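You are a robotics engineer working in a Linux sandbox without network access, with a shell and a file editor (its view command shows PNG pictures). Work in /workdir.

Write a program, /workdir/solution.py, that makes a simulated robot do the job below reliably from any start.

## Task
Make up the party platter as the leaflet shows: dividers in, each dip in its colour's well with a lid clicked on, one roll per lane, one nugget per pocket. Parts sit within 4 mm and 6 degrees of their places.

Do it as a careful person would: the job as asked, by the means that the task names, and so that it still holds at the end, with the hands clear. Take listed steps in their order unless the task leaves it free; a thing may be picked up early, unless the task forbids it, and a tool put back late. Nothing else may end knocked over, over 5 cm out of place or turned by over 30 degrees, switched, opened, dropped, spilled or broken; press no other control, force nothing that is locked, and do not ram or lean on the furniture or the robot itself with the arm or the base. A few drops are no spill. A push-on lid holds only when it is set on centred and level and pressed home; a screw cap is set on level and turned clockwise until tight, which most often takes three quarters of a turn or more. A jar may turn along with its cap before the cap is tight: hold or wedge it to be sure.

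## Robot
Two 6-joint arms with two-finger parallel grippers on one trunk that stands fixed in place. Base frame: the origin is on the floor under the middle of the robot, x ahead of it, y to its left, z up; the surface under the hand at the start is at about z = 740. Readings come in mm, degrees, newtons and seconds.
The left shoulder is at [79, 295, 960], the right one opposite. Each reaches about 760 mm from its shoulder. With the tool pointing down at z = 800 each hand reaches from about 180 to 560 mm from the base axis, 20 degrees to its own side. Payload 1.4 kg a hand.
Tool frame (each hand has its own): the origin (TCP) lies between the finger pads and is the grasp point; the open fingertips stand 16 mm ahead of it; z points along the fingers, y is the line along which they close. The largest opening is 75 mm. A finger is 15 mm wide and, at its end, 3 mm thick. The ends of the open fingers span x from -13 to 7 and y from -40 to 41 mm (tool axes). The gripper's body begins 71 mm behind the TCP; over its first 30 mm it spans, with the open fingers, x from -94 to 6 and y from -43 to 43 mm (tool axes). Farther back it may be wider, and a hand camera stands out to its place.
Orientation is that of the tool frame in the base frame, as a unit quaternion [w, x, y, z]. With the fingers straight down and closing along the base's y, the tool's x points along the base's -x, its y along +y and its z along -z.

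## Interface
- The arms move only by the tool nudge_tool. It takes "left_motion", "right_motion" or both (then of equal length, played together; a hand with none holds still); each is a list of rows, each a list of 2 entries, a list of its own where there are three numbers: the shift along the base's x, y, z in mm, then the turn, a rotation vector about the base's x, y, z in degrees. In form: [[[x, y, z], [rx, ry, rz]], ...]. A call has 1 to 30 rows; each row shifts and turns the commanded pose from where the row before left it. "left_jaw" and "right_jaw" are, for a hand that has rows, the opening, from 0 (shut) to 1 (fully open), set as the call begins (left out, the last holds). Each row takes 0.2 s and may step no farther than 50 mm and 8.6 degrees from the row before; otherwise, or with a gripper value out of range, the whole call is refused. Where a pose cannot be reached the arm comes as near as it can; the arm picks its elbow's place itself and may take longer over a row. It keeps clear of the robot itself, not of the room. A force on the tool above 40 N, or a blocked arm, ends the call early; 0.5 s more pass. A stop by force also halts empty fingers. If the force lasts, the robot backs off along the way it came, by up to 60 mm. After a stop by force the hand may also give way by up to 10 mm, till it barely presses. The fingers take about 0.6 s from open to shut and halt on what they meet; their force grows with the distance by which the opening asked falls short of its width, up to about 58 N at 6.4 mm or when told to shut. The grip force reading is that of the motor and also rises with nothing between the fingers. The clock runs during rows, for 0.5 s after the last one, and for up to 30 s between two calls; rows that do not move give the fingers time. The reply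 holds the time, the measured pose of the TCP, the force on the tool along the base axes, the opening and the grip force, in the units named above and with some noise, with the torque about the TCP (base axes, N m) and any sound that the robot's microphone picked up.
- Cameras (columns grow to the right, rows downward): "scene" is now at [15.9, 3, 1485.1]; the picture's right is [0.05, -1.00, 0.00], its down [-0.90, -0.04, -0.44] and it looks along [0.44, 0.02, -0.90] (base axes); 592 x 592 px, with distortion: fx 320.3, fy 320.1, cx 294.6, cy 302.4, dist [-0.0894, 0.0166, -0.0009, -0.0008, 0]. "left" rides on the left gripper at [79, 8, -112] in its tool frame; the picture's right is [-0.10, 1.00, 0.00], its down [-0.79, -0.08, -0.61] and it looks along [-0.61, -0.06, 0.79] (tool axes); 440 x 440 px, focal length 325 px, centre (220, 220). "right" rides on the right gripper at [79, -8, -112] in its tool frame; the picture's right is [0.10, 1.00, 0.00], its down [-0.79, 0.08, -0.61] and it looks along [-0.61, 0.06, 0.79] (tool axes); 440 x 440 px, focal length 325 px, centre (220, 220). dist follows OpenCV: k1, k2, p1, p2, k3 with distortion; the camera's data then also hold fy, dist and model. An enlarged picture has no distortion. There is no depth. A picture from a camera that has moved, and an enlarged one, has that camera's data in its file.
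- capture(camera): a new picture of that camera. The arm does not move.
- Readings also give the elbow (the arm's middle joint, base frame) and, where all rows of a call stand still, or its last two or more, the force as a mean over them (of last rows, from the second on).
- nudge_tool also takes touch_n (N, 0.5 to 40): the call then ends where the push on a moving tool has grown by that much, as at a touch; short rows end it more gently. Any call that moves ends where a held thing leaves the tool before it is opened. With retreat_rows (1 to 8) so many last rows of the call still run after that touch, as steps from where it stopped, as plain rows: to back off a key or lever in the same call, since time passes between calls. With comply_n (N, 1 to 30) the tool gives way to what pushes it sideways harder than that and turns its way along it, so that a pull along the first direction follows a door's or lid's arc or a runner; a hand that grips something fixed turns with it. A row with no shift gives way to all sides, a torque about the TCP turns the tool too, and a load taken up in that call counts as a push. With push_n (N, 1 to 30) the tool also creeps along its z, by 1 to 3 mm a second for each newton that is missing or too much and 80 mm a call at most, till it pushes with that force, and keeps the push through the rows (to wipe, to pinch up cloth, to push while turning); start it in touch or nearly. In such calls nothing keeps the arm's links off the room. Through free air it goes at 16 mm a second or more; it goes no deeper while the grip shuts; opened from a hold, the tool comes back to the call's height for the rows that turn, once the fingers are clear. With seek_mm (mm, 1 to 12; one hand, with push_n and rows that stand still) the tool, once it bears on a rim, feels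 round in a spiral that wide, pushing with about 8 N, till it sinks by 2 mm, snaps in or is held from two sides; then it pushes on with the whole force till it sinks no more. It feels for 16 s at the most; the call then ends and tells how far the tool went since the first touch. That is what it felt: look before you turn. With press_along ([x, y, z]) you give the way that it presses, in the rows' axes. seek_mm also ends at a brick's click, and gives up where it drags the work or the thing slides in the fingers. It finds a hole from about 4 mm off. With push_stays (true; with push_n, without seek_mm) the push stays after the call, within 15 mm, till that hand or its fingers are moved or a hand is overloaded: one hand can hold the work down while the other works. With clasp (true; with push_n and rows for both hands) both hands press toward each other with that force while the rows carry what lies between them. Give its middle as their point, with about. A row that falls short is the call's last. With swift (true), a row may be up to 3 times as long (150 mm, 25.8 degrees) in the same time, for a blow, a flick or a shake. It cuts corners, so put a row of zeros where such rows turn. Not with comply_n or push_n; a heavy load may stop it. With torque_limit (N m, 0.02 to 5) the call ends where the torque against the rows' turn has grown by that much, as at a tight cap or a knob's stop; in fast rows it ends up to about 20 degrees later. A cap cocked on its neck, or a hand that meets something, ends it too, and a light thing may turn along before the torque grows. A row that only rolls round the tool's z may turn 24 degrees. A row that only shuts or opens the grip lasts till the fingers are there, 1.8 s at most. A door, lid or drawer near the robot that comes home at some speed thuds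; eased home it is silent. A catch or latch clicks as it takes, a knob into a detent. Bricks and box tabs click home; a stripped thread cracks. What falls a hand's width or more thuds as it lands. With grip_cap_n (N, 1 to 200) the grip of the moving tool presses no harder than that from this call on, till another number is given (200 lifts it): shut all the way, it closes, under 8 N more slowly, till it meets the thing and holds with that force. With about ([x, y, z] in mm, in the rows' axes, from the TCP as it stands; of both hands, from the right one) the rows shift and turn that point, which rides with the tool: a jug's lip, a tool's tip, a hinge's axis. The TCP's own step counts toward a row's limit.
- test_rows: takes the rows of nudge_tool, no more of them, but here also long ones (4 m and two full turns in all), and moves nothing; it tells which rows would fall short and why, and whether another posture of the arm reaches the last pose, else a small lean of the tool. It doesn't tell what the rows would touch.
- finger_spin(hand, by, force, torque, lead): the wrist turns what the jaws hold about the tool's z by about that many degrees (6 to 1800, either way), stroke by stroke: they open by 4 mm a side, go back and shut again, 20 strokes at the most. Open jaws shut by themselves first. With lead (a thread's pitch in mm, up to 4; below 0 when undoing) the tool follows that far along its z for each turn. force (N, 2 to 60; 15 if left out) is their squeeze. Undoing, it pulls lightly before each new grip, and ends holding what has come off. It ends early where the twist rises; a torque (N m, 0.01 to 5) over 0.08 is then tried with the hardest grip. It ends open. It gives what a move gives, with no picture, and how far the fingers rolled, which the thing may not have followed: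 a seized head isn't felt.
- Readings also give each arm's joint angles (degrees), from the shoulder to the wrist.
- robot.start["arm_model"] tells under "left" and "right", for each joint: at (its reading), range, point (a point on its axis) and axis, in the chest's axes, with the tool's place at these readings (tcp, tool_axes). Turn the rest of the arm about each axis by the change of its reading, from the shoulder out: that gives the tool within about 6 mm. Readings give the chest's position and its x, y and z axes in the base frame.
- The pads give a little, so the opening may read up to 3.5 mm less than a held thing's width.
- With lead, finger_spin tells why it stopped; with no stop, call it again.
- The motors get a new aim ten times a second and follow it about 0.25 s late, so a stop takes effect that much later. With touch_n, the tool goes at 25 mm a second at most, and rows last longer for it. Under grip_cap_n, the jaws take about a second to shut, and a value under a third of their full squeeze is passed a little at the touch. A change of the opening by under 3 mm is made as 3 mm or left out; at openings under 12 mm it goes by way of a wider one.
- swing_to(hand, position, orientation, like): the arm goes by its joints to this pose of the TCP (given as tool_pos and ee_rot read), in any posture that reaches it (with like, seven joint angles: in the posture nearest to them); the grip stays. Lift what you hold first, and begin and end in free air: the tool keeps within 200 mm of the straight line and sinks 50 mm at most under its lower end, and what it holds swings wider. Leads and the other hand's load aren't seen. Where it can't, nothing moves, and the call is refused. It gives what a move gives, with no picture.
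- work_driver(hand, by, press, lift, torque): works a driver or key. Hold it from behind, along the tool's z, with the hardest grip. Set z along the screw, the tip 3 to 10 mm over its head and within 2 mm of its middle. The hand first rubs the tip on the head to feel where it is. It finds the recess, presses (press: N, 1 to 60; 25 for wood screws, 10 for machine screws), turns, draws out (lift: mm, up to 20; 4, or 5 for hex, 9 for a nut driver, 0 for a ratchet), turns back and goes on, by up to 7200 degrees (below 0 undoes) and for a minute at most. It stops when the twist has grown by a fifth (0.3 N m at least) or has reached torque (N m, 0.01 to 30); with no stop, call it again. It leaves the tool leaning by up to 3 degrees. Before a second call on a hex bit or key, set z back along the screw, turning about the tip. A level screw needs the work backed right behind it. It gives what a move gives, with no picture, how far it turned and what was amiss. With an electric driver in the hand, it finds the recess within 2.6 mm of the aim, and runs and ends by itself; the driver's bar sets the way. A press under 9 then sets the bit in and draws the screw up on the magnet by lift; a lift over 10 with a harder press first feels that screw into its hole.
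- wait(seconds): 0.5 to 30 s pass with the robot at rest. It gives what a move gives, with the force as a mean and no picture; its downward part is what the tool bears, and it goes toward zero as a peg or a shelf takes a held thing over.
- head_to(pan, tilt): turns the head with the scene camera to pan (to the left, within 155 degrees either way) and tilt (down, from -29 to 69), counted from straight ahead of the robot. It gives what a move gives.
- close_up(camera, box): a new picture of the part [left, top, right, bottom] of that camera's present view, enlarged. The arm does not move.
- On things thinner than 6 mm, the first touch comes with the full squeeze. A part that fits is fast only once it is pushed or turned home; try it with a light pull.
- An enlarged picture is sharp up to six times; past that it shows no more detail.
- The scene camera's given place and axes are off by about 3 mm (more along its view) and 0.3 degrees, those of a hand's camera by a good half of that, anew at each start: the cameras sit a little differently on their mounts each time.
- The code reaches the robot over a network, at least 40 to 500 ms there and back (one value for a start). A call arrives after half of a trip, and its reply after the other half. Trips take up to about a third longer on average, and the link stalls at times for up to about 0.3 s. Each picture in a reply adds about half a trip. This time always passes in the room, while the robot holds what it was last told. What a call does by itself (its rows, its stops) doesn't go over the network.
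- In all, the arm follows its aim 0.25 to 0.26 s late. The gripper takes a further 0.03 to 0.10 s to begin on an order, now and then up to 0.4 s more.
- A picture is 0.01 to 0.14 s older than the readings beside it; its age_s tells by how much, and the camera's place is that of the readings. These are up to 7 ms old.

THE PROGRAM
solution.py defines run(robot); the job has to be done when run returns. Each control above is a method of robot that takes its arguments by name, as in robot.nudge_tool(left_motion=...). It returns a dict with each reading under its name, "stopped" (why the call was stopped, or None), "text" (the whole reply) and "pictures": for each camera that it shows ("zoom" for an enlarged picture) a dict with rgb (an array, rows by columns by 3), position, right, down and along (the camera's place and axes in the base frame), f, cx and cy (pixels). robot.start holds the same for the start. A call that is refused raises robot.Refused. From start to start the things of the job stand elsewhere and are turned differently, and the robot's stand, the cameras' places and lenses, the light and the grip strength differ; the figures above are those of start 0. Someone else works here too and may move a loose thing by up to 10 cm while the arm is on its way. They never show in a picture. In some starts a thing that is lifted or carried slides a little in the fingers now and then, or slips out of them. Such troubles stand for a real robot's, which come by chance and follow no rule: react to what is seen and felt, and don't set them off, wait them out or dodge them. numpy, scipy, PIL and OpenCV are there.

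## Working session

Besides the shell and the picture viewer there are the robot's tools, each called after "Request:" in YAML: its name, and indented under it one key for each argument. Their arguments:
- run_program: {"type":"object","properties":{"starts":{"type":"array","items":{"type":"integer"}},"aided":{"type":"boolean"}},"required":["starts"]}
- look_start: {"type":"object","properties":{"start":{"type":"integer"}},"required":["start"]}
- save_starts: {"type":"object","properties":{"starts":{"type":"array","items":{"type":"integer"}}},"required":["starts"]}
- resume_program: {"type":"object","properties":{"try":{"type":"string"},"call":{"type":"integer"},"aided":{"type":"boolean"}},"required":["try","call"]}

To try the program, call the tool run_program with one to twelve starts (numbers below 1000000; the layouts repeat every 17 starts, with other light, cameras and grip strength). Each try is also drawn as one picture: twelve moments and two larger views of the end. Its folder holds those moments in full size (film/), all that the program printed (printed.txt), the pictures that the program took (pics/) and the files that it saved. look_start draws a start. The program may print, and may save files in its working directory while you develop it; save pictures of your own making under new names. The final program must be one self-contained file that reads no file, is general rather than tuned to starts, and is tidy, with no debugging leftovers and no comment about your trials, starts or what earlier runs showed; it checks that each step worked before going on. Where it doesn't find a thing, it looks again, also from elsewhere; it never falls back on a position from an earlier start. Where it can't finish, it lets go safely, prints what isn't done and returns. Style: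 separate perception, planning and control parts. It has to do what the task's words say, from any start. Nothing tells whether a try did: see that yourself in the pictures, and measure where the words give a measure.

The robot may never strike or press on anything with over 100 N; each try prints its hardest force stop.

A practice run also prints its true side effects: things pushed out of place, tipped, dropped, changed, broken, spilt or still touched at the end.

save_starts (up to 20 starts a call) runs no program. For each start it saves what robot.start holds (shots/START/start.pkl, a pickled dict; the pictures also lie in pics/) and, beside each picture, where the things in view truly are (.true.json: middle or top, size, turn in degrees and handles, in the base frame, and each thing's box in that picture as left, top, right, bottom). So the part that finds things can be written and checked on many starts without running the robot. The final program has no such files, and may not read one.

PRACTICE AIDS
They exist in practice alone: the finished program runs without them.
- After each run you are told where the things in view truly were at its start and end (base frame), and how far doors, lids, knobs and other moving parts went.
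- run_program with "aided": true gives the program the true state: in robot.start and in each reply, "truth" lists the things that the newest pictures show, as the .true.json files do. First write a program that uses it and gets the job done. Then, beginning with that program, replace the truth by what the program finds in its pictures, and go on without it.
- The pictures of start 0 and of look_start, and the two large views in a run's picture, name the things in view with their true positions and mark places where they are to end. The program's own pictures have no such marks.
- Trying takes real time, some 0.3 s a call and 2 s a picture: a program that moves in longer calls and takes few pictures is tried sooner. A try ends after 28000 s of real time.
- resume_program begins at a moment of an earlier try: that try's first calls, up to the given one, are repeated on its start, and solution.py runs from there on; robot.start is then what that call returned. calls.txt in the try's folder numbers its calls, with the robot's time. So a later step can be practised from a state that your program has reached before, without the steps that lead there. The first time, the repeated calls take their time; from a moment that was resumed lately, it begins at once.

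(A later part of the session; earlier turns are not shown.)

```bash
cd /workdir && cat src/85_handling* 
```

```text
# ======================================================================================
# Control: taking, putting and pressing
# ======================================================================================

PARKED = np.array([-38.0, -8, 97, 72, 90, 0])


@dataclass
class Load:
    """A part in a hand."""
    move: Move
    taken: np.ndarray          # the part in the tool's frame, as it was gripped
    held: np.ndarray           # the same, as last seen
    origin: np.ndarray         # where it was taken from
    gap: float
    goal: np.ndarray           # in the frame of the platter, if it lies on that
    attempts: int = 0


class Hands:
    """Carries out single moves, one arm at a time, and checks each against the cameras and the readings."""
    SETTLE = 6                 # rows that it takes a hand to stand quite still
    GROPING = np.array([(0, 0, 0), (1.5, 0, 0), (0, 1.2, 0), (0, -1.2, 0), (-1.5, 0, 0), (0, 0, 0), (3, 0, 0), (-3, 0, 0)])

    def __init__(self, arms, table, cameras):
        self.arms, self.table, self.cameras = arms, table, cameras
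        self.load = None

    def other(self, arm):
        return next(other for other in self.arms.values() if other is not arm)

    # ---- through free air

    def outline(self, arm, gap):
        """Points of a hand and of what it holds, in the tool's frame."""
        points = hand_points(gap, gap)
        if self.load and self.load.move.hand == arm.hand:
            half = self.load.move.part.kind.half
            points = np.vstack([points, apply(self.load.held, surface(-half, half, 20))])
        return points

    def rise(self, arm):
        """Lifts a hand clear of the table; an arm that is nearly straight also draws it in."""
        for _ in range(4):
            tool = arm.pose
            lowest = apply(tool, self.outline(arm, arm.gap))[:, 2].min()
            if lowest > CARRY_HEIGHT - 12:
                return
            inward = unit((shoulder(arm.hand) - tool[:3, 3]) * [1, 1, 0])
            lines = [arm.line_to(shifted(hovering(tool, lowest), inward * pull)) for pull in (0, 15, 40)]
            arm.follow(next((line for line in lines if line[:, 2].min() > min(JOINT_LOW[2], arm.joints[2] - 1)), lines[-1]), 7)
        raise Setback(f"the {arm.hand} hand does not come free")

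    def go(self, arm, q, gap=None):
        if np.isnan(q).any():
            raise Setback(f"the {arm.hand} arm does not reach")
        self.rise(arm)
        room = Room(self.table, without=self.load.move.part if self.load else None)
        widest = max(arm.gap, gap or 0)
        for stops in ([q], [PARKED * [0.3, 1, 1, 1, 1, 1], q]):
            legs = [route(arm.model, room, start, end, self.outline(arm, widest), widest)
                    for start, end in zip([arm.joints, *stops], stops)]
            if all(leg is not None for leg in legs):
                return arm.follow(np.vstack(legs), 25 if self.load else 35, gap, self.SETTLE)
        raise Setback(f"the {arm.hand} arm finds no free way")

    def park(self, arm):
        if abs(arm.joints - PARKED).max() > 4:
            self.go(arm, PARKED)

    def travel(self, arm, tool, gap=None):
        self.park(self.other(arm))
        self.go(arm, arm.model.joints(tool), gap)

    def look_at(self, arm, target, yaw, tilt=0.0, distance=280.0):
        """A view of a point from the hand's camera, if the arm finds a pose for it."""
        tool = lookout(arm.model, Room(self.table), target, yaw, tilt, distance)
        if tool is not None:
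            self.travel(arm, tool, FULL_GAP)
            return self.cameras.capture(arm.hand)

    def watch(self, arm, target):
        """Puts a hand where it sees a point from its own side and leaves room for the other hand there."""
        room, side = Room(self.table), SIDE[arm.hand]
        room.fence(target[1] - side * 100, side)
        tool = lookout(arm.model, room, target + UP * 30, 90 * side, 10, 380)
        self.go(arm, PARKED if tool is None else arm.model.joints(tool), 0)

    # ---- the fingers

    def tip_room(self, tool, narrowest, widest):
        """How far the fingertips stay above the ground between two openings."""
        tips = apply(tool, np.vstack([finger_points(gap, gap + 2) for gap in np.arange(narrowest, widest + 1, 2)]))
        return (tips[:, 2] - self.table.ground(tips)).min()

    def clear_tips(self, arm, narrowest, widest, headroom=0.8):
        """Lifts a hand a little if its fingertips would scrape the ground."""
        for _ in range(2):
            lack = headroom - self.tip_room(arm.pose, narrowest, widest)
            if lack > 0:
                arm.glide(shifted(arm.pose, UP * min(lack + 0.7, 3)), 3)

    def let_go(self, arm, gap):
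        """Opens the fingers; where something holds them back, it eases off and tries a little higher."""
        self.clear_tips(arm, arm.gap, gap, 1.8 if self.load.move.part.kind.give else 0.8)
        arm.set_gap(gap)
        if arm.gap < gap - 3:
            arm.set_gap(arm.gap - 1)
            arm.glide(shifted(arm.pose, UP * 4), 3)
            arm.set_gap(gap)
        self.load = None

    # ---- taking

    def approach(self, move, leniency):
        """Brings the hand over a part and looks at it and its neighbours; tells whether it lies as thought."""
        arm, part, before = self.arms[move.hand], move.part, move.part.pose
        above = hovering(part.pose @ move.grip, part.corners[:, 2].min())
        self.travel(arm, above, move.pick_gap)
        view = self.cameras.capture(arm.hand)
        if view.clear(view.project(part.corners)).mean() < 0.4:
            view = self.look_at(arm, part.centre, 0, -30) or view
            self.travel(arm, above, move.pick_gap)
        if self.table.on_platter(part.pose):
            self.table.sight(view)
        fit = self.table.locate(part, [view], 9)
        if not convincing(part.kind, fit, leniency):
            self.table.forget([part])
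            self.table.false_leads.append(part.centre)
            raise Setback(f"the {part.kind.name} is not where it was")
        part.pose = fit.pose
        self.check_neighbours(part, view)
        if part.pose[:3, 0] @ before[:3, 0] < 0:
            move.turn_round()
            before = before @ frame(R=rz(180))
        return norm(difference(part.pose, before)[3:]) < 25

    def check_neighbours(self, part, view):
        doubtful = self.table.review([view], self.table.around(part, 110))
        if doubtful and self.table.review([self.cameras.close_up(part.centre + block([130, 130, 0]))], doubtful):
            raise Setback(f"something near the {part.kind.name} has been moved")

    def take(self, move):
        arm, part, kind = self.arms[move.hand], move.part, move.part.kind
        tool, tips = part.pose @ move.grip, [[0, 0, FINGER_TIP]]
        above = hovering(tool, part.corners[:, 2].min())
        arm.trim_gap(move.pick_gap)
        entry = part.corners[:, 2].max() - apply(tool, tips)[0, 2]
        if not arm.come_down(tool, way_out(tool), entry, tips, min((move.pick_gap - move.width) / 2 - 1, 2)):
            raise Setback(f"the fingers do not get down beside the {kind.name}")
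        leaning = abs(tool[2, 1]) > 0.3      # then the lower finger leaves the ground as it shuts
        self.clear_tips(arm, move.width - kind.give, move.width if leaning else move.pick_gap)
        try:
            arm.shut(kind.grip_force)
            if not (arm.grips and move.width - 8 < arm.gap < move.width + 3):
                raise Setback(f"the fingers missed the {kind.name}")
        except Setback:
            arm.set_gap(move.pick_gap)
            raise
        planned = inverse(move.grip)
        held = changed(planned, difference(inverse(arm.pose) @ part.pose, planned) * [1, 0, 1, 0, 1, 0])
        goal = inverse(self.table.platter) @ move.goal if self.table.on_platter(move.goal) else None
        self.load = Load(move, held, held, arm.pose @ held, arm.gap, goal)
        arm.back_off(shifted(arm.pose, (above - tool)[:3, 3]))

    def rake(self, move):
        """Draws a part along the table with the backs of the shut fingers."""
        arm, part = self.arms[move.hand], move.part
        tool, pull = part.pose @ move.grip, (move.goal - part.pose)[:3, 3] * [1, 1, 0]
        if not arm.come_down(tool, way_out(tool), 15, [[0, 0, FINGER_TIP]], 1.5):
            raise Setback(f"the fingers do not get down behind the {part.kind.name}")
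        arm.glide(shifted(tool, pull - UP * move.dip), 4)
        part.pose = shifted(part.pose, pull - 4 * unit(pull))
        arm.back_off(hovering(arm.pose, part.corners[:, 2].min()))

    def weigh_up_load(self, views):
        """Measures how the load lies in the hand; tells whether it is still there."""
        load, part, arm = self.load, self.load.move.part, self.arms[self.load.move.hand]
        tool = views[0].pose @ inverse(arm.model.mount)
        part.pose, kind = tool @ load.held, part.kind
        axes = np.kron(np.eye(2), tool[:3, :3])
        shape = squashed(kind, load.held[1, :3], load.move.width - arm.gap - PAD_GIVE) if kind.give else kind
        masks, doubt = [(view, self.table.hiding(view, part)) for view in views], axes @ IN_HAND[kind] @ axes.T
        fit = fit_part(shape, masks, tool @ load.taken, doubt, part.pose, 7)
        slid = fit_part(shape, masks, fit.pose, 4 * doubt, reach=10)
        if slid.matched > 1.2 * fit.matched and convincing(kind, slid, 0.3):
            fit, load.taken = slid, inverse(tool) @ slid.pose
        if convincing(kind, fit, 0.3):
            part.pose = fit.pose
        load.held = inverse(arm.pose) @ part.pose
        return arm.grips and arm.gap > load.gap - 12

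    def check_load(self):
        """Forgets a load that is no longer in the hand."""
        if self.load:
            arm = self.arms[self.load.move.hand]
            arm.call([arm.STILL] * 10)
            if not self.weigh_up_load([self.cameras.capture(arm.hand)]):
                self.table.forget([self.load.move.part])
                self.load = None

    # ---- putting

    def views_of(self, part, arm, on_platter):
        """A hand's view of a part. It sees too little of a divider: the other cameras add to that."""
        own = self.cameras.capture(arm.hand)
        if not on_platter:
            return [own]
        further = [self.cameras.capture(self.other(arm).hand), self.cameras.platter()] if part.kind is DIVIDER else []
        seen = self.table.sight_all([own, *further])
        if not seen and not self.table.sight(self.cameras.platter()):
            raise Setback("the platter is not where it was")
        return [own] + [view for view in seen if view is not own]

    def lower(self, goal):
        """Brings the load down to a pose; tells whether it got there."""
        kind, arm = self.load.move.part.kind, self.arms[self.load.move.hand]
        tool = goal @ inverse(self.load.held)
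        if kind.give:
            tool = shifted(tool, UP * np.clip(2.8 - self.tip_room(tool, arm.gap, arm.gap + 10), 0, 3))
        ends = apply(self.load.held, [(x * kind.half[0] * (not kind.round), 0, 0) for x in (-1, 1)])
        arm.come_down(tool, way_out(tool), kind.entry, ends, 0.9 if kind is DIVIDER else 1.3)
        if kind is DIVIDER and arm.JAMMED < arm.above(tool) < RING_TOP - FLOOR + 3:
            arm.feel_in()
        self.table.calibration.loosen_platter(0.25, 0.06)
        return arm.above(tool) < arm.JAMMED + 3 * kind.food

    def put(self, goal):
        """Sets the load down at a pose and draws the hand back."""
        load, part, arm = self.load, self.load.move.part, self.arms[self.load.move.hand]
        relative, on_platter = inverse(self.table.platter) @ goal, self.table.on_platter(goal)
        tool = goal @ inverse(load.held)
        lift = (hovering(tool, goal[2, 3] - part.kind.half[2]) - tool)[:3, 3]
        if part.kind is DIVIDER and on_platter:
            self.watch(self.other(arm), goal[:3, 3])
        else:
            self.park(self.other(arm))
        self.go(arm, arm.model.joints(shifted(tool, lift)))
        arm.heard = ""
        for aside in np.zeros((3, 3)) if part.kind.food else self.GROPING @ rz(heading(tool)).T:
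            part.pose = arm.pose @ load.held
            if not self.weigh_up_load(self.views_of(part, arm, on_platter)):
                raise Setback(f"the {part.kind.name} slipped out")
            goal = self.table.platter @ relative if on_platter else goal
            if self.lower(shifted(goal, aside)):
                break
            arm.back_off(shifted(goal @ inverse(load.held), lift), self.SETTLE)
        else:
            raise Setback(f"the {part.kind.name} does not go in")
        part.pose = arm.pose @ load.held
        self.let_go(arm, max(load.move.release_gap, arm.gap + 6))
        arm.back_off(shifted(arm.pose, lift), self.SETTLE)

    def check_put(self, move):
        """Sees where a part has come to rest."""
        arm, part, table = self.arms[move.hand], move.part, self.table
        views = self.views_of(part, arm, table.on_platter(part.pose))
        fit = table.locate(part, views, likely=table.resting(CUP, part.pose)[0] if part.kind is CUP else None)
        if not convincing(part.kind, fit, 0.2):
            raise Setback(f"the {part.kind.name} is not where it was put")
        part.pose = fit.pose
        self.check_neighbours(part, views[0])

    def press(self, lid, hand, tool):
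        """Presses a lid home with shut fingertips; tells whether it clicked."""
        arm, above = self.arms[hand], hovering(tool, lid.centre[2])
        self.travel(arm, above, 0)
        arm.heard = ""
        arm.come_down(shifted(tool, UP), UP, 2, [[0, 0, FINGER_TIP]], 2)
        for force in (12, 22, 30):
            if not arm.clicked:
                arm.push_down(force)
        arm.back_off(above)
        self.table.calibration.loosen_platter(0.25, 0.06)
        return arm.clicked

    def leave(self):
        """Sets down whatever is still held, back where it came from, and takes both hands away."""
        if self.load:
            with suppress(Setback):
                self.put(self.load.origin)
        if self.load:
            with suppress(Setback):
                self.set_down_here()
        for arm in self.arms.values():
            with suppress(Setback):
                self.park(arm)

    def set_down_here(self):
        arm = self.arms[self.load.move.hand]
        foot = apply(arm.pose, self.outline(arm, arm.gap))[:, 2].min()
        with suppress(Setback):
            arm.come_down(shifted(arm.pose, UP * (TABLE - foot)), UP, foot - TABLE, [[0, 0, 0]], np.inf)
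        self.let_go(arm, self.load.move.pick_gap)
```

```bash
cd /workdir && cat src/90_job* src/65_cameras*; ls runs | tail -30
```

```text
# ======================================================================================
# The job
# ======================================================================================

class Job:
    ALLOWED = np.array([4.0, 6.0])     # mm and degrees off a place
    TRIES_PER_PLACE = 6

    def __init__(self, robot):
        self.calibration = Calibration()
        self.table = Table(self.calibration)
        self.arms = {hand: Arm(robot, hand, self.calibration) for hand in SIDE}
        self.cameras = Cameras(robot, self.arms, self.table)
        self.hands = Hands(self.arms, self.table, self.cameras)
        self.steps_behind, self.setbacks, self.patience = set(), 0, 30

    # ---- looking

    def find_platter(self):
        """Gives a close view of the platter, after searching the whole table for it if need be."""
        view = self.cameras.platter()
        if self.table.sight(view):
            return view
        old = self.table.platter
        self.calibration.loosen_platter(10, 3, search_platter(self.cameras.overview()))
        self.table.carry_along(old)
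        view = self.cameras.platter()
        if not self.table.sight(view):
            raise Setback("the platter is not to be seen")
        return view

    def survey(self):
        """Brings the knowledge of the table up to date, from the scene camera."""
        table = self.table
        for arm in self.arms.values():
            self.hands.park(arm)
        held = self.hands.load and self.hands.load.move.part
        if held:
            held.pose = self.arms[self.hands.load.move.hand].pose @ self.hands.load.held
        views = [self.find_platter(), *self.cameras.sides()]
        table.forget(table.review(views, [part for part in table.parts if part is not held]))
        for kind in table.missing():
            table.search(kind, views)
        return views

    def search_closely(self, views):
        """Looks for missing parts with the hands' cameras, first where the scene camera sees least."""
        table = self.table
        spots = [(x, board[1, 3] + y) for x in (195, 640, 420) for y in (70, -70) for board in table.boards]
        for x, y in spots + [(x, table.platter[1, 3]) for x in (195, 400)]:
            left = y > table.platter[1, 3]
            if any(kind.food == left for kind in table.missing()) or table.missing() and x == 420:
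                arm = self.arms["left" if left else "right"]
                view = self.hands.look_at(arm, np.array([x, y, TABLE + 15]), 0, -30 if x < 300 else 0)
                views += [view] * bool(view)
                for kind in table.missing():
                    table.search(kind, views[-1:])
        for kind in table.missing():
            table.search(kind, views, leniency=0.3)

    def calibrate(self, arm):
        """Learns an arm's errors from views of the platter; they count only if it stayed in place."""
        for _ in range(3):
            before = copy.deepcopy(vars(self.calibration))
            centre = self.table.platter[:3, 3] + UP * 10
            bearing = np.arctan2(*(centre - shoulder(arm.hand))[1::-1]) / DEG
            views = (self.hands.look_at(arm, centre, bearing + yaw * SIDE[arm.hand], tilt, distance)
                     for yaw, tilt, distance in ((0, 0, 300), (55, 10, 250), (-50, 0, 300), (-10, -20, 300)))
            sights = sum(bool(view) and self.table.sight(view) for view in views)
            self.hands.park(arm)
            if self.table.sight(self.cameras.platter()) and sights >= 3:
                return
            vars(self.calibration).update(before)
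            self.survey()
        raise Setback(f"the {arm.hand} camera does not find the platter")

    def get_ready(self):
        table = self.table
        for arm in self.arms.values():
            arm.follow(np.linspace(arm.joints, PARKED, 12)[1:], 35, FULL_GAP)
        overview = self.cameras.overview()
        self.calibration.loosen_platter(10, 3, search_platter(overview))
        table.read_ring_colours(self.find_platter())
        table.boards, table.leaflet = search_furniture(overview, table.platter)
        for arm in self.arms.values():
            self.calibrate(arm)
        table.boards, table.leaflet = search_furniture(self.cameras.overview(), table.platter)
        table.boards = [BOARD_PATTERN.refine(view, board) for view, board in zip(self.cameras.sides(), table.boards)]
        self.search_closely(self.survey())
        table.clips = [table.resting(DIVIDER, divider.pose)[0] for divider in table.parts_of(DIVIDER)]

    # ---- doing

    def in_place(self, place, leniency=1.0):
        """Whether a place holds its part: with a good margin at no leniency, just within the allowance at full."""
        part = self.table.occupant(place)
        limits = place.kind.near_enough + leniency * np.maximum(self.ALLOWED - place.kind.near_enough, 0)
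        return bool(part) and self.table.suits(part, place) and all(self.table.miss(part, place) < limits)

    def seated(self, place):
        """Less margin will do after some tries, and once the job has gone on to a later step."""
        leniency = max(ramp(place.tries, 2, 5), 0.7 * (place.kind in self.steps_behind))
        return self.in_place(place, leniency) and not place.balked

    def done(self, place):
        return place.clicked if place.kind is LID else self.seated(place)

    def open_places(self, kind):
        places = self.table.places_of(kind)
        if kind is LID:
            places = [place for place, well in zip(places, self.table.places_of(CUP)) if self.in_place(well)]
        return [place for place in places if not self.done(place) and place.tries < self.TRIES_PER_PLACE]

    def advance(self, places):
        """Does one thing toward filling some places; tells whether there was any."""
        place, planner = places[0], Planner(self.table, self.setbacks)
        if place.kind is LID and self.seated(place):
            lid = self.table.occupant(place)
            place.clicked = self.hands.press(lid, *planner.press(lid))
            place.balked = not place.clicked
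            return True
        move = planner.next_move([place for place in places if not self.seated(place)])
        if not move:
            return False
        if self.hands.approach(move, 0.2 + 0.2 * ramp(self.setbacks, 2, 6)) and Planner(self.table).still_possible(move):
            self.carry_out(move)
        else:
            self.setbacks += 0.5
        return True

    def carry_out(self, move):
        if not move.width:
            self.hands.rake(move)
            self.search_closely(self.survey())
        elif move.place and self.seated(move.place) and not move.part.kind.food:
            move.place.tries += 1
        else:
            self.hands.take(move)
            if move.place:
                move.place.tries += 1
                move.place.balked = False
            self.deliver(move, move.goal)

    def deliver(self, move, goal):
        """Puts the load down; a lid may go home with that already."""
        self.hands.put(goal)
        if move.place and move.part.kind is LID:
            move.place.clicked = self.arms[move.hand].clicked
        self.hands.check_put(move)

    def recover(self, setback):
        print("Trying anew:", setback)
        self.setbacks += 1
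        self.hands.check_load()
        views = self.survey()
        if self.hands.load:
            self.unload(self.hands.load)
        else:
            self.search_closely(views)

    def unload(self, load):
        """Takes a load on to its place if it can still get there, or else back."""
        move = load.move
        goal = move.goal if load.goal is None else self.table.platter @ load.goal
        load.attempts += 1
        self.deliver(move, goal if load.attempts < 3 and Planner(self.table).still_reachable(move, goal) else load.origin)

    def do_step(self, kind):
        """Works on the places of one kind until all are filled, or it runs out of tries or of moves."""
        self.setbacks, setback, idle = 0, None, 0
        for _ in range(6 * kind.count + 8):
            try:
                if setback:
                    self.recover(setback)
                elif not self.open_places(kind):
                    self.survey()
                places, setback = self.open_places(kind), None
                if not places or idle == 3:
                    return
                if not self.advance(places):
                    idle += 1
                    raise Setback(f"no {kind.name} is found that can be put in")
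            except Setback as error:
                setback, self.patience = error, self.patience - 1
                if not self.patience:
                    raise

    def work(self):
        self.get_ready()
        for _ in range(3):
            for kind, _ in LEAFLET_STEPS:
                if self.open_places(kind):
                    self.do_step(kind)
                self.steps_behind.add(kind)

    def report(self):
        undone = [place for place in self.table.places
                  if not (self.done(place) or place.kind is not LID and self.in_place(place))]
        for place in undone:
            print(f"Not done: {place.kind.name} {self.table.places_of(place.kind).index(place) + 1}")
        if not undone:
            print("The platter is made up.")


def run(robot):
    job = Job(robot)
    try:
        job.work()
    except Setback as setback:
        print("Giving up:", setback)
    job.hands.leave()
    job.report()
class Cameras:
    """Takes pictures, and marks in each what the robot and the leaflet cover."""

    def __init__(self, robot, arms, table):
        self.robot, self.arms, self.table = robot, arms, table
        self.whole_scene = None

    def view(self, camera, picture):
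        view = View(picture, self.table.calibration.camera(camera, stated_pose(picture)), camera)
        for arm in self.arms.values():
            if arm.hand == camera:
                view.cover_hand(view.pose @ inverse(arm.model.mount), arm.gap)
            else:
                view.cover_arm(arm.hand, arm.joints + arm.model.offsets)
        view.cover(view.covered, box(PLATE_LOW, PLATE_HIGH), 3)
        view.covered_by_robot = view.covered.copy()
        if self.table.leaflet is not None:
            view.cover(view.covered, apply(self.table.leaflet, LEAFLET), 4)
        return view

    def capture(self, camera):
        return self.view(camera, self.robot.capture(camera=camera)["pictures"][camera])

    def overview(self):
        self.whole_scene = self.capture("scene")
        return self.whole_scene

    def close_up(self, points):
        uv = self.whole_scene.project(points)
        size = np.array(self.whole_scene.covered.shape[::-1]) - 1
        half = min(np.ptp(uv, axis=0).max(), size.min()) / 2
        middle = np.clip((uv.min(0) + uv.max(0)) / 2, half, size - half)
        reply = self.robot.close_up(camera="scene", box=[int(v) for v in (*(middle - half), *(middle + half))])
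        return self.view("scene", reply["pictures"]["zoom"])

    def platter(self):
        return self.close_up(apply(self.table.platter, box((-135, -180, 15), (135, 180, 15))))

    def sides(self):
        y = self.table.platter[1, 3]
        return [self.close_up(box((160, y + side * 150, TABLE), (far, y + side * 560, TABLE)))
                for side, far in ((1, 820), (-1, 700))]


037_start127
037_start25
037_start42
037_start59
037_start76
037_start8
037_start93
038_start144
038_start85
038_start86
038_start87
038_start89
038_start90
038_start91
038_start94
038_start95
038_start98
038_start99
039_start146
039_start153
039_start155
039_start156
039_start158
039_start160
039_start161
039_start162
039_start163
039_start165
039_start168
039_start86
```

```bash
cd /workdir && cat src/40_views*; cat dev/r.py dev/v.py dev/trace.py; cat build.sh
```

```text
# ======================================================================================
# Perception: pictures and edge fitting
# ======================================================================================

def stated_pose(picture):
    axes = np.column_stack([picture[k] for k in ("right", "down", "along")])
    return frame(picture["position"], rot(rotvec(axes)))


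def sample(image, uv):
    uv = (uv - 0.5).astype(np.float32)
    return cv2.remap(image, uv[..., 0], uv[..., 1], cv2.INTER_LINEAR, borderMode=cv2.BORDER_REPLICATE)


def fill(mask, uv, value=1):
    cv2.fillPoly(mask, [np.round((np.clip(uv, -1e5, 1e5) - 0.5) * 4).astype(np.int32)], value, shift=2)


class View:
    """A picture, where its camera stood, and which of its pixels the robot and the leaflet cover."""

    def __init__(self, picture, pose, camera):
        self.camera, self.pose, self.stated = camera, pose, stated_pose(picture)
        self.rgb = np.asarray(picture["rgb"])[..., :3].astype(np.float32)
        self.focal = np.array([picture["f"], picture.get("fy", picture["f"])])
        self.centre = np.array([picture["cx"], picture["cy"]])
        self.distortion = picture.get("dist")
        self.covered = self.covered_by_robot = np.zeros(self.rgb.shape[:2], np.uint8)
        self.layers = {}

    @property
    def eye(self):
        return self.pose[:3, 3]

    def local(self, points):
        return (np.asarray(points, float) - self.eye) @ self.pose[:3, :3]

    def project(self, points):
        X = self.local(points)
        xy = X[..., :2] / np.maximum(X[..., 2:], 1.0)
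        if self.distortion is not None:
            k1, k2, p1, p2 = self.distortion[:4]
            x, y = xy[..., 0], xy[..., 1]
            r = x * x + y * y
            g = 1 + k1 * r + k2 * r * r
            xy = np.stack([x * g + 2 * p1 * x * y + p2 * (r + 2 * x * x),
                           y * g + p1 * (r + 2 * y * y) + 2 * p2 * x * y], -1)
        return xy * self.focal + self.centre

    def scale(self, point):
        """Pixels per mm at a point."""
        return self.focal[0] / max(self.local(point)[2], 1.0)

    def clear(self, uv, covered=None):
        """Which pixels lie inside the picture and are not covered."""
        covered = self.covered if covered is None else covered
        size = np.array(covered.shape[::-1])
        at = np.clip(uv, 0, size - 1).astype(int)
        return ((uv > 2) & (uv < size - 2)).all(-1) & (covered[at[..., 1], at[..., 0]] == 0)

    def layer(self, make):
        if make not in self.layers:
            self.layers[make] = make(self).astype(np.float32)
        return self.layers[make]

    def cover(self, mask, points, margin=1.0):
        """Marks in a mask what a convex body hides."""
        near, depth = 20.0, self.local(points)[:, 2:]
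        ahead = depth[:, 0] > near
        if ahead.any():
            a, b, da, db = points[ahead, None], points[None, ~ahead], depth[ahead, None], depth[None, ~ahead]
            points = np.vstack([points[ahead], (a + (b - a) * (da - near) / (da - db)).reshape(-1, 3)])
            hull = cv2.convexHull(np.clip(self.project(points), -1e4, 1e4).astype(np.float32))[:, 0]
            fill(mask, hull)
            width = int(np.clip(2 * margin * self.scale(points.mean(0)), 1, 60))
            cv2.polylines(mask, [hull.astype(np.int32)], True, 1, width)

    def cover_hand(self, tool, gap):
        for side in (-1, 1):
            finger = (FINGER_OUTLINE + [0, gap / 2, 0]) * [1, side, 1]
            fill(self.covered, self.project(apply(tool, finger)))
        body = [(6, -70, -66), (6, 70, -66), (20, 70, -110), (20, -70, -110)]
        fill(self.covered, self.project(apply(tool, body)))
        self.covered = cv2.dilate(self.covered, np.ones((7, 7)))

    def cover_arm(self, hand, q):
        points, tool = chain(hand, q)
        points = np.vstack([shoulder(hand) - UP * 60, points])
        for link, radius in zip(zip(points, points[1:]), (42, 42, 42, 48)):
            self.cover(self.covered, np.vstack([end + block([radius] * 3) for end in link]))
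        for low, high in (((-94, -62, -170), (10, 62, -50)), ((-45, -52, -50), (10, 52, 16)),
                          ((0, -22, -145), (105, 22, -110))):
            self.cover(self.covered, apply(tool, box(low, high)))

    def flatten(self, image, grid, covered=None):
        """The image as it would look from straight above, and where that is known."""
        uv = self.project(grid)
        seen = self.clear(uv, covered) & (self.local(grid)[..., 2] > 20)
        return sample(image, uv), seen


def ground_grid(low, high, z, step):
    x, y = np.meshgrid(np.arange(low[0], high[0], step), np.arange(low[1], high[1], step), indexing="ij")
    return np.stack([x, y, np.full_like(x, z, dtype=float)], -1)


def smooth(image, sigma):
    return cv2.GaussianBlur(image.astype(np.float32), (0, 0), sigma)


def outside_box(points, half, rounding=0.0):
    """The distance from the outline of a rounded rectangle, below zero inside."""
    d = abs(points[..., :2]) - half[:2] + rounding
    return np.linalg.norm(np.maximum(d, 0), axis=-1) + np.minimum(d.max(-1), 0) - rounding


def search_shape(view, image, grid, bands, size, yaws, count=1, apart=0, covered=None):
    """Slides a shape over a top view of the image; gives the best places as (score, pose).

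    bands(points) tells which points lie in the shape's bright band and which in its dark one.
    """
    top, seen = view.flatten(image, grid, covered)
    step = grid[1, 0, 0] - grid[0, 0, 0]
    y, x, width, length = cv2.boundingRect(seen.astype(np.uint8))
    if not width:
        return []
    top, seen, grid = (a[x:x + length, y:y + width].astype(np.float32) for a in (top, seen, grid))
    size = np.ceil(size / step) * step
    around = ground_grid((-size, -size), (size + 0.1, size + 0.1), 0, step)

    def mean(band):
        kernel = (band / band.sum()).astype(np.float32)
        total, share = (cv2.filter2D(a, -1, kernel, borderType=cv2.BORDER_CONSTANT) for a in (top * seen, seen))
        return total / np.maximum(share, 0.05), share

    scores = []
    for yaw in yaws:
        (bright, share), (dark, dark_share) = map(mean, bands(around @ rz(yaw)))
        scores.append((bright - dark) * ramp(np.minimum(share, dark_share + 0.2), 0.4, 0.9) ** 0.5)
    score, turn, found = np.max(scores, 0), np.argmax(scores, 0), []
    for _ in range(count):
        at = np.unravel_index(score.argmax(), score.shape)
        found.append((float(score[at]), frame(grid[at], rz(yaws[turn[at]]))))
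        score[np.linalg.norm(grid - grid[at], axis=-1) < apart] = -1
    return found


@dataclass
class Edges:
    """Points of a model at which a layer of the picture falls off, or shows a bright stripe."""
    points: np.ndarray
    outward: np.ndarray        # across the edge, at right angles to the line of sight
    layer: object
    least: float               # the weakest step that counts
    half_width: float = 0.0    # of a stripe, in pixels
    weight: float = 1.0
    farther: float = 1.0       # how many times farther than others they are looked for
    sure: bool = True          # whether they show against any background
    swells: bool = True        # whether they move out when the outline seems wider


def across(view, points, tangents, outward):
    m = unit(np.cross(tangents, points - view.eye))
    return m * np.sign((m * outward).sum(-1, keepdims=True))


def silhouette(view, points, spacing):
    """Evenly spread points on the outline of a convex body, and the directions out of it."""
    uv = view.project(points).astype(np.float32)
    ring = points[cv2.convexHull(uv, returnPoints=False)[:, 0]]
    ring = np.vstack([ring, ring[:1]])
    run = np.r_[0, np.cumsum(np.linalg.norm(np.diff(view.project(ring), axis=0), axis=1))]
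    step = spacing * view.scale(points.mean(0))

    def at(s):
        return np.column_stack([np.interp(s % run[-1], run, ring[:, k]) for k in range(3)])

    s = np.linspace(0, run[-1], max(int(run[-1] / step), 8), endpoint=False)
    found = at(s)
    return found, across(view, found, at(s + step / 2) - at(s - step / 2), found - points.mean(0))


def find_edges(view, edges, reach, covered=None):
    """Looks across each edge. Gives its offset in mm, whether it is in view and whether it was found."""
    uv = view.project(edges.points)
    normal = unit(edges.outward @ view.pose[:3, :2])
    tangent = normal[:, ::-1] * [1, -1]
    pixels = ((view.project(edges.points + edges.outward) - uv) * normal).sum(1)
    span = max(reach * float(np.median(pixels)), 1.5)
    offsets = np.linspace(-span, span, min(2 * int(span * 3) + 1, 81))
    image = view.layer(edges.layer)

    def line(at):
        return sum(sample(image, uv[:, None] + normal[:, None] * at[..., None] + tangent[:, None] * k)
                   for k in (-1.5, 0, 1.5)) / 3

    def fall(at):
        at = np.broadcast_to(at, (len(uv), len(offsets)))
        return line(at - 0.8) - line(at + 0.8)

    width = np.reshape(edges.half_width, (-1, 1))
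    step = np.minimum(fall(offsets + width), -fall(offsets - width)) if width.any() else fall(offsets)
    best = (step * (1 - 0.4 * (offsets / span) ** 2)).argmax(1)
    inner = best.clip(1, len(offsets) - 2)
    a, b, c = (step[np.arange(len(uv)), inner + k] for k in (-1, 0, 1))
    offset = offsets[inner] + (offsets[1] - offsets[0]) * np.clip((a - c) / np.minimum(a - 2 * b + c, -1e-6) / 2, -1, 1)
    visible = view.clear(uv, covered) & (view.local(edges.points)[:, 2] > 20)
    found = visible & (best == inner) & (b > edges.least) & view.clear(uv + normal * offset[:, None], covered)
    return offset / np.maximum(pixels, 1e-3), visible, found


@dataclass
class Fit:
    pose: np.ndarray
    information: np.ndarray    # what the edges alone tell of the pose
    matched: int
    visible: int

    @property
    def share(self):
        return self.matched / max(self.visible, 1)


def fit_pose(edges_at, expected, doubt, reaches, noise, start=None, swell=1e-3):
    """Moves a model until its edges lie on those of the pictures.

    edges_at(pose) lists (view, edges, covered). doubt is the covariance of the expected pose,
    reaches tell how far to look in each round, noise is the scatter of one edge point, and swell
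    is by how much the whole outline may be wider or narrower than the model's.
    """
    pose = expected if start is None else start
    prior = np.diag(np.full(7, swell ** -2.0))
    prior[:6, :6] = np.linalg.inv(doubt)
    fit = Fit(pose, np.zeros((6, 6)), 0, 0)
    for reach in reaches:
        rows, offsets, weights, visible = [np.zeros((0, 7))], [np.zeros(0)], [np.zeros((0, 2))], 0
        for view, edges, covered in edges_at(pose):
            if len(edges.points):
                offset, shown, found = find_edges(view, edges, reach * edges.farther, covered)
                m = edges.outward[found]
                rows.append(np.c_[m, np.cross(edges.points[found] - pose[:3, 3], m) * DEG, np.full(len(m), edges.swells)])
                offsets.append(offset[found])
                weights.append(np.tile([edges.weight, edges.farther], (len(m), 1)))
                visible += int((shown if edges.sure else found).sum())
        J, offset, (weight, farther) = np.vstack(rows), np.concatenate(offsets), np.vstack(weights).T
        away, change = np.r_[difference(expected, pose), 0], np.zeros(7)
        for width in np.geomspace(max(reach, noise), max(reach / 5, noise), 6):
            w = weight / (1 + ((offset - J @ change) / (width * farther)) ** 2) ** 2 / noise ** 2
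            information = J.T @ (J * w[:, None])
            change = np.linalg.solve(information + prior, J.T @ (w * offset) + prior @ away)
        pose = changed(pose, change[:6])
        fit = Fit(pose, information[:6, :6], int((abs(offset - J @ change) < 1.5 * noise).sum()), visible)
    return fit


def spread(shift, turn):
    return np.diag(np.r_[np.broadcast_to(shift, 3), np.broadcast_to(turn, 3)] ** 2.0)


import sys; sys.path[:0]=['/workdir/dev','/workdir']
from w import *
class FakeRobot:
    def __init__(s,start): s.start=start
class Run:
    def __init__(s,name):
        import glob; d=glob.glob('/workdir/runs/%s*'%name)[0]; s.dir=d
        s.log=pickle.load(open(d+'/log.pkl','rb')); s.dev=pickle.load(open(d+'/dev.pkl','rb')); s.views={v[0]:v for v in s.dev['views']}
    def at(s,n):
        _,cam,st,cov,parts,replies=s.views[n]
        c=Calibration(); c.state=st.copy(); c.covariance=cov.copy(); T=Table(c); T.boards,T.leaflet,T.clips,hues=s.dev['world']
        T.parts=[Part(KINDS[k],p,h) for k,p,h in parts]
        for p,h in zip(T.places,hues): p.hue=h
        arms={h:Arm(FakeRobot(replies[h]),h,c) for h in SIDE}
        pics=s.log[n][2]['pictures']; pic=pics['zoom'] if 'zoom' in pics else pics[cam]
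        return T,Cameras(None,arms,T).view(cam,pic),arms
def crop(v,centre,edges,mask=None,r=42,size=300,reach=1.2,img=None,gain=1):
    u=v.project(centre); s=v.scale(centre)*r; k=size/(2*s)
    img=v.rgb if img is None else img
    M=np.array([[k,0,size/2-k*(u[0]-.5)],[0,k,size/2-k*(u[1]-.5)]]); im=(cv2.warpAffine(img.astype(np.float32),M,(size,size),flags=cv2.INTER_CUBIC)*gain).clip(0,255).astype(np.uint8).copy()
    if im.ndim==2: im=np.dstack([im]*3).copy()
    for e in edges:
        if not len(e.points): continue
        o,vis,f=find_edges(v,e,reach,mask); uv=(v.project(e.points)-u)*k+size/2
        for a,b,c,d in zip(uv,o,vis,f): cv2.circle(im,tuple(int(x) for x in a),1,(0,255,0) if d and abs(b)<.9 else (255,0,0) if c else (0,0,255),-1)
    return im
def nearest(T,xy,kind=None): return min([p for p in T.parts if kind in(None,p.kind)],key=lambda p:norm(p.centre[:2]-xy))
from r import *
# python3 v.py RUN kind n n n ... : crops of the highest/nearest part of a kind with its model
R=Run(sys.argv[1]); kind=KINDS[sys.argv[2]]; ims=[]
for a in sys.argv[3:]:
    n,*xy=map(int,a.split(',')); n=min(k for k in R.views if k>=n); T,v,arms=R.at(n); ok=T.sight(v)
    p=nearest(T,np.array(xy),kind) if xy else max(T.parts_of(kind),key=lambda p:p.centre[2])
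    ims.append(crop(v,p.centre,part_edges(v,kind,p.pose),T.hiding(v,p),max(kind.half[0]*1.25,60),360)); cv2.putText(ims[-1],'%d %s'%(n,v.camera),(5,20),0,.6,(255,255,0),2)
mont(ims,min(len(ims),5),'a')

# ---- development tracing
import time as _t, traceback as _tb
def _desc(m):
    R=m.grip[:3,:3]; lean=np.degrees(np.arcsin(R[2,1])); tilt=np.degrees(np.arctan2(-R[2,0],-R[2,2])); yaw=np.degrees(np.arctan2(-R[0,1],R[1,1]))
    return '%s %s(%d,%d)->(%d,%d)%s c%.1f y%d t%d l%d a%d g%d/%d/%d'%(m.hand[0],m.part.kind.name,*m.part.centre[:2],*m.goal[:2,3],'' if m.place else '*',m.cost,round(yaw),round(tilt),round(lean),m.grip[0,3]*(m.part.kind in(ROLL,DIVIDER)),m.width,m.pick_gap,m.release_gap)
def _wrap(cls,name,before=None,after=None):
    f=getattr(cls,name)
    def g(*a,**k):
        c=before(*a,**k) if before else None
        o=f(*a,**k)
        if after: after(o,c,*a,**k)
        return o
    setattr(cls,name,g)
_S={'lag':[],'fits':[],'n':0}
def _n(): return '#%d'%(len(_S['log'].log)-1)
def _tr(part):
    L=_S['log'].log; tr=next((o['truth'] for _,_,o in L[::-1][:3] if o.get('truth')),None)
    if not tr: return ''
    c=[t for t in tr if part.kind.name in t['name'] and norm(np.array(t['centre'])-part.centre)<25]
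    if not c: return ''
    t=min(c,key=lambda t:norm(np.array(t['centre'])-part.centre))
    return 'ERR %s yaw %.0f tilt %s'%(part.centre-t['centre'],0 if part.kind.round else wrap(heading(part.pose)-t['yaw']-90*(part.kind is DIVIDER),180),t['tilt'])
def _ap(o,c,s,m,*a): say('  seen',_n(),difference(m.part.pose,c),_S['fit'],_tr(m.part))
def _ab(s,m,*a): say(_n(),'t%d'%s.arms[m.hand].reply['t'],'MOVE',_desc(m)); return m.part.pose
_wrap(Hands,'approach',_ab,_ap)
_fp=fit_part
def fit_part(kind,views,expected,doubt,start=None,reach=5.0):
    f=_fp(kind,views,expected,doubt,start,reach); _S['lastfit']=(kind.name,f.matched,f.visible); return f
def _loc(o,c,s,part,views,reach=6,likely=None):
    if reach==9 or _S.get('want') is part: _S['fit']=(o.matched,o.visible)
_wrap(Table,'locate',None,_loc)
def _si(o,c,s,v): say('  sight',_n(),v.camera,o,_S['pf'],difference(v.pose,c)[:3]) if not o or _S.get('v') else None
_pf=fit_platter
def fit_platter(*a,**k): f=_pf(*a,**k); _S['pf']=(f.matched,f.visible); return f
_wrap(Table,'sight',lambda s,v:v.pose,_si)
_wrap(Hands,'weigh_up_load',lambda s,p:s.load.held,lambda o,c,s,p:say('  held',_n(),difference(s.load.held,c),_S['lastfit'],'platter',_S.get('pf'),_tr(s.load.move.part)))
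def _cd(s,*a): _S['cd']=len(_S['log'].log)
_wrap(Arm,'come_down',_cd,lambda o,c,s,goal,*a:say('  down',_n(),len(_S['log'].log)-_S['cd'],'miss',difference(s.pose,goal),'' if o else 'JAM'))
_wrap(Arm,'shut',None,lambda o,c,s,force:say('  shut',s.gap,s.reply[s.hand+'_finger_force']))
_wrap(Arm,'set_gap',None,lambda o,c,s,gap:say('  gap short',_n(),gap,s.gap) if abs(gap-s.gap)>2 else None)
_wrap(Hands,'clear_tips',lambda s,arm,*a:(arm.pose,_n()),lambda o,c,s,arm,*a:say('  tips up',_n(),difference(arm.pose,c[0])[:3]) if _n()!=c[1] else None)
def print(*a,**k):
    import builtins
    if not str(a[0]).startswith('Trying'): builtins.print(*a,**k)
_wrap(Arm,'push_down',lambda s,f,**k:s.pose,lambda o,c,s,f,**k:say('  push',f,s.reply.get('heard'),difference(s.pose,c),s.reply[s.hand+'_contact_force'],s.reply['stopped'] or '',s.reply['text'].split('head pan')[1][20:] if k else ''))
def _cp(o,c,s,m): say('  put',_n(),_S['fit'],difference(m.part.pose,s.table.goal(m.place) if m.place else m.goal)[:3],np.array(s.table.miss(m.part,m.place)) if m.place else '',_tr(m.part)); _S['want']=0
_wrap(Hands,'check_put',lambda s,m:_S.update(want=m.part),_cp)
_wrap(Job,'recover',lambda s,e:say(_n(),'SETBACK',e,_S.get('fit')))
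_wrap(Job,'survey',None,lambda o,c,s:say(_n(),'survey',[len(s.table.parts_of(k)) for k,_ in LEAFLET_STEPS]))
_wrap(Hands,'look_at',None,lambda o,c,s,arm,t,*a:say(_n(),'look',arm.hand,t,bool(o)) if not o or _S.get('ready') else None)
def _rd(o,c,s): _S['ready']=1; say('ready',[len(s.table.parts_of(k)) for k,_ in LEAFLET_STEPS],'platter',s.calibration.state[30:],'offsets',s.calibration.state[9:12],s.calibration.state[21:24])
_wrap(Job,'get_ready',None,_rd)
_wrap(Table,'review',None,lambda o,c,s,v,p:say('  gone',_n(),[(q.kind.name,q.centre) for q in o]) if o else None)
def _fo(o,c,s,path,speed,gap=None,rest=2): _S['lag'].append((s.hand,c[0],np.array(path),s.joints,c[1],s.lead,speed,len(_S['log'].log)-1))
_wrap(Arm,'follow',lambda s,*a,**k:(s.joints,s.lead),_fo)
def _se(o,c,s,*a,**k):
    x={k:v for k,v in s.reply.items() if k.split('_')[0].split()[0] not in('left','right','chest','head','t','text','truth','pictures') and v}
    if x: say('  reply',_n(),x)
_wrap(Arm,'send',None,_se)
def _cv(o,c,s,camera,picture): _S.setdefault('views',[]).append((len(_S['log'].log)-1,camera,s.table.calibration.state.copy(),s.table.calibration.covariance.copy(),[(p.kind.name,p.pose,p.hue) for p in s.table.parts],{h:a.reply for h,a in s.arms.items()}))
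_wrap(Cameras,'view',None,_cv)
def _rp(s):
    T=s.table; _S['world']=(T.boards,T.leaflet,T.clips,[p.hue for p in T.places])
    say('END',_n(),'t',s.arms['left'].reply['t'],[(pl.kind.name[0],*np.round(T.miss(T.occupant(pl),pl),1).tolist()) if T.occupant(pl) else None for pl in T.places]); say('platter',s.calibration.state[30:])
_wrap(Job,'report',_rp)
_wrap(Job,'__init__',None,lambda o,c,s,r:_S.update(job=s))
_run=run
def run(robot):
    robot=_S['log']=Log(robot); t0=_t.time()
    try: _run(robot)
    except Exception: say(_tb.format_exc()); print('CRASH',_tb.format_exc()[-600:])
    finally:
        T=_S['job'].table; say('real %.0f s'%(_t.time()-t0)); robot.save(); _pk.dump({'lag':_S['lag'],'views':_S.get('views'),'world':(T.boards,T.leaflet,T.clips,[p.hue for p in T.places])},open('dev.pkl','wb'))
#!/bin/bash
# build.sh -> lib.py (all of src) ; build.sh dev/x.py -> solution.py = lib + dev/dbg.py + x ; build.sh final -> solution.py = lib
cd /workdir; cat src/*.py > lib.py
if [ "$1" = final ]; then cp lib.py solution.py; elif [ -n "$1" ]; then cat lib.py dev/dbg.py "$@" > solution.py; fi
```

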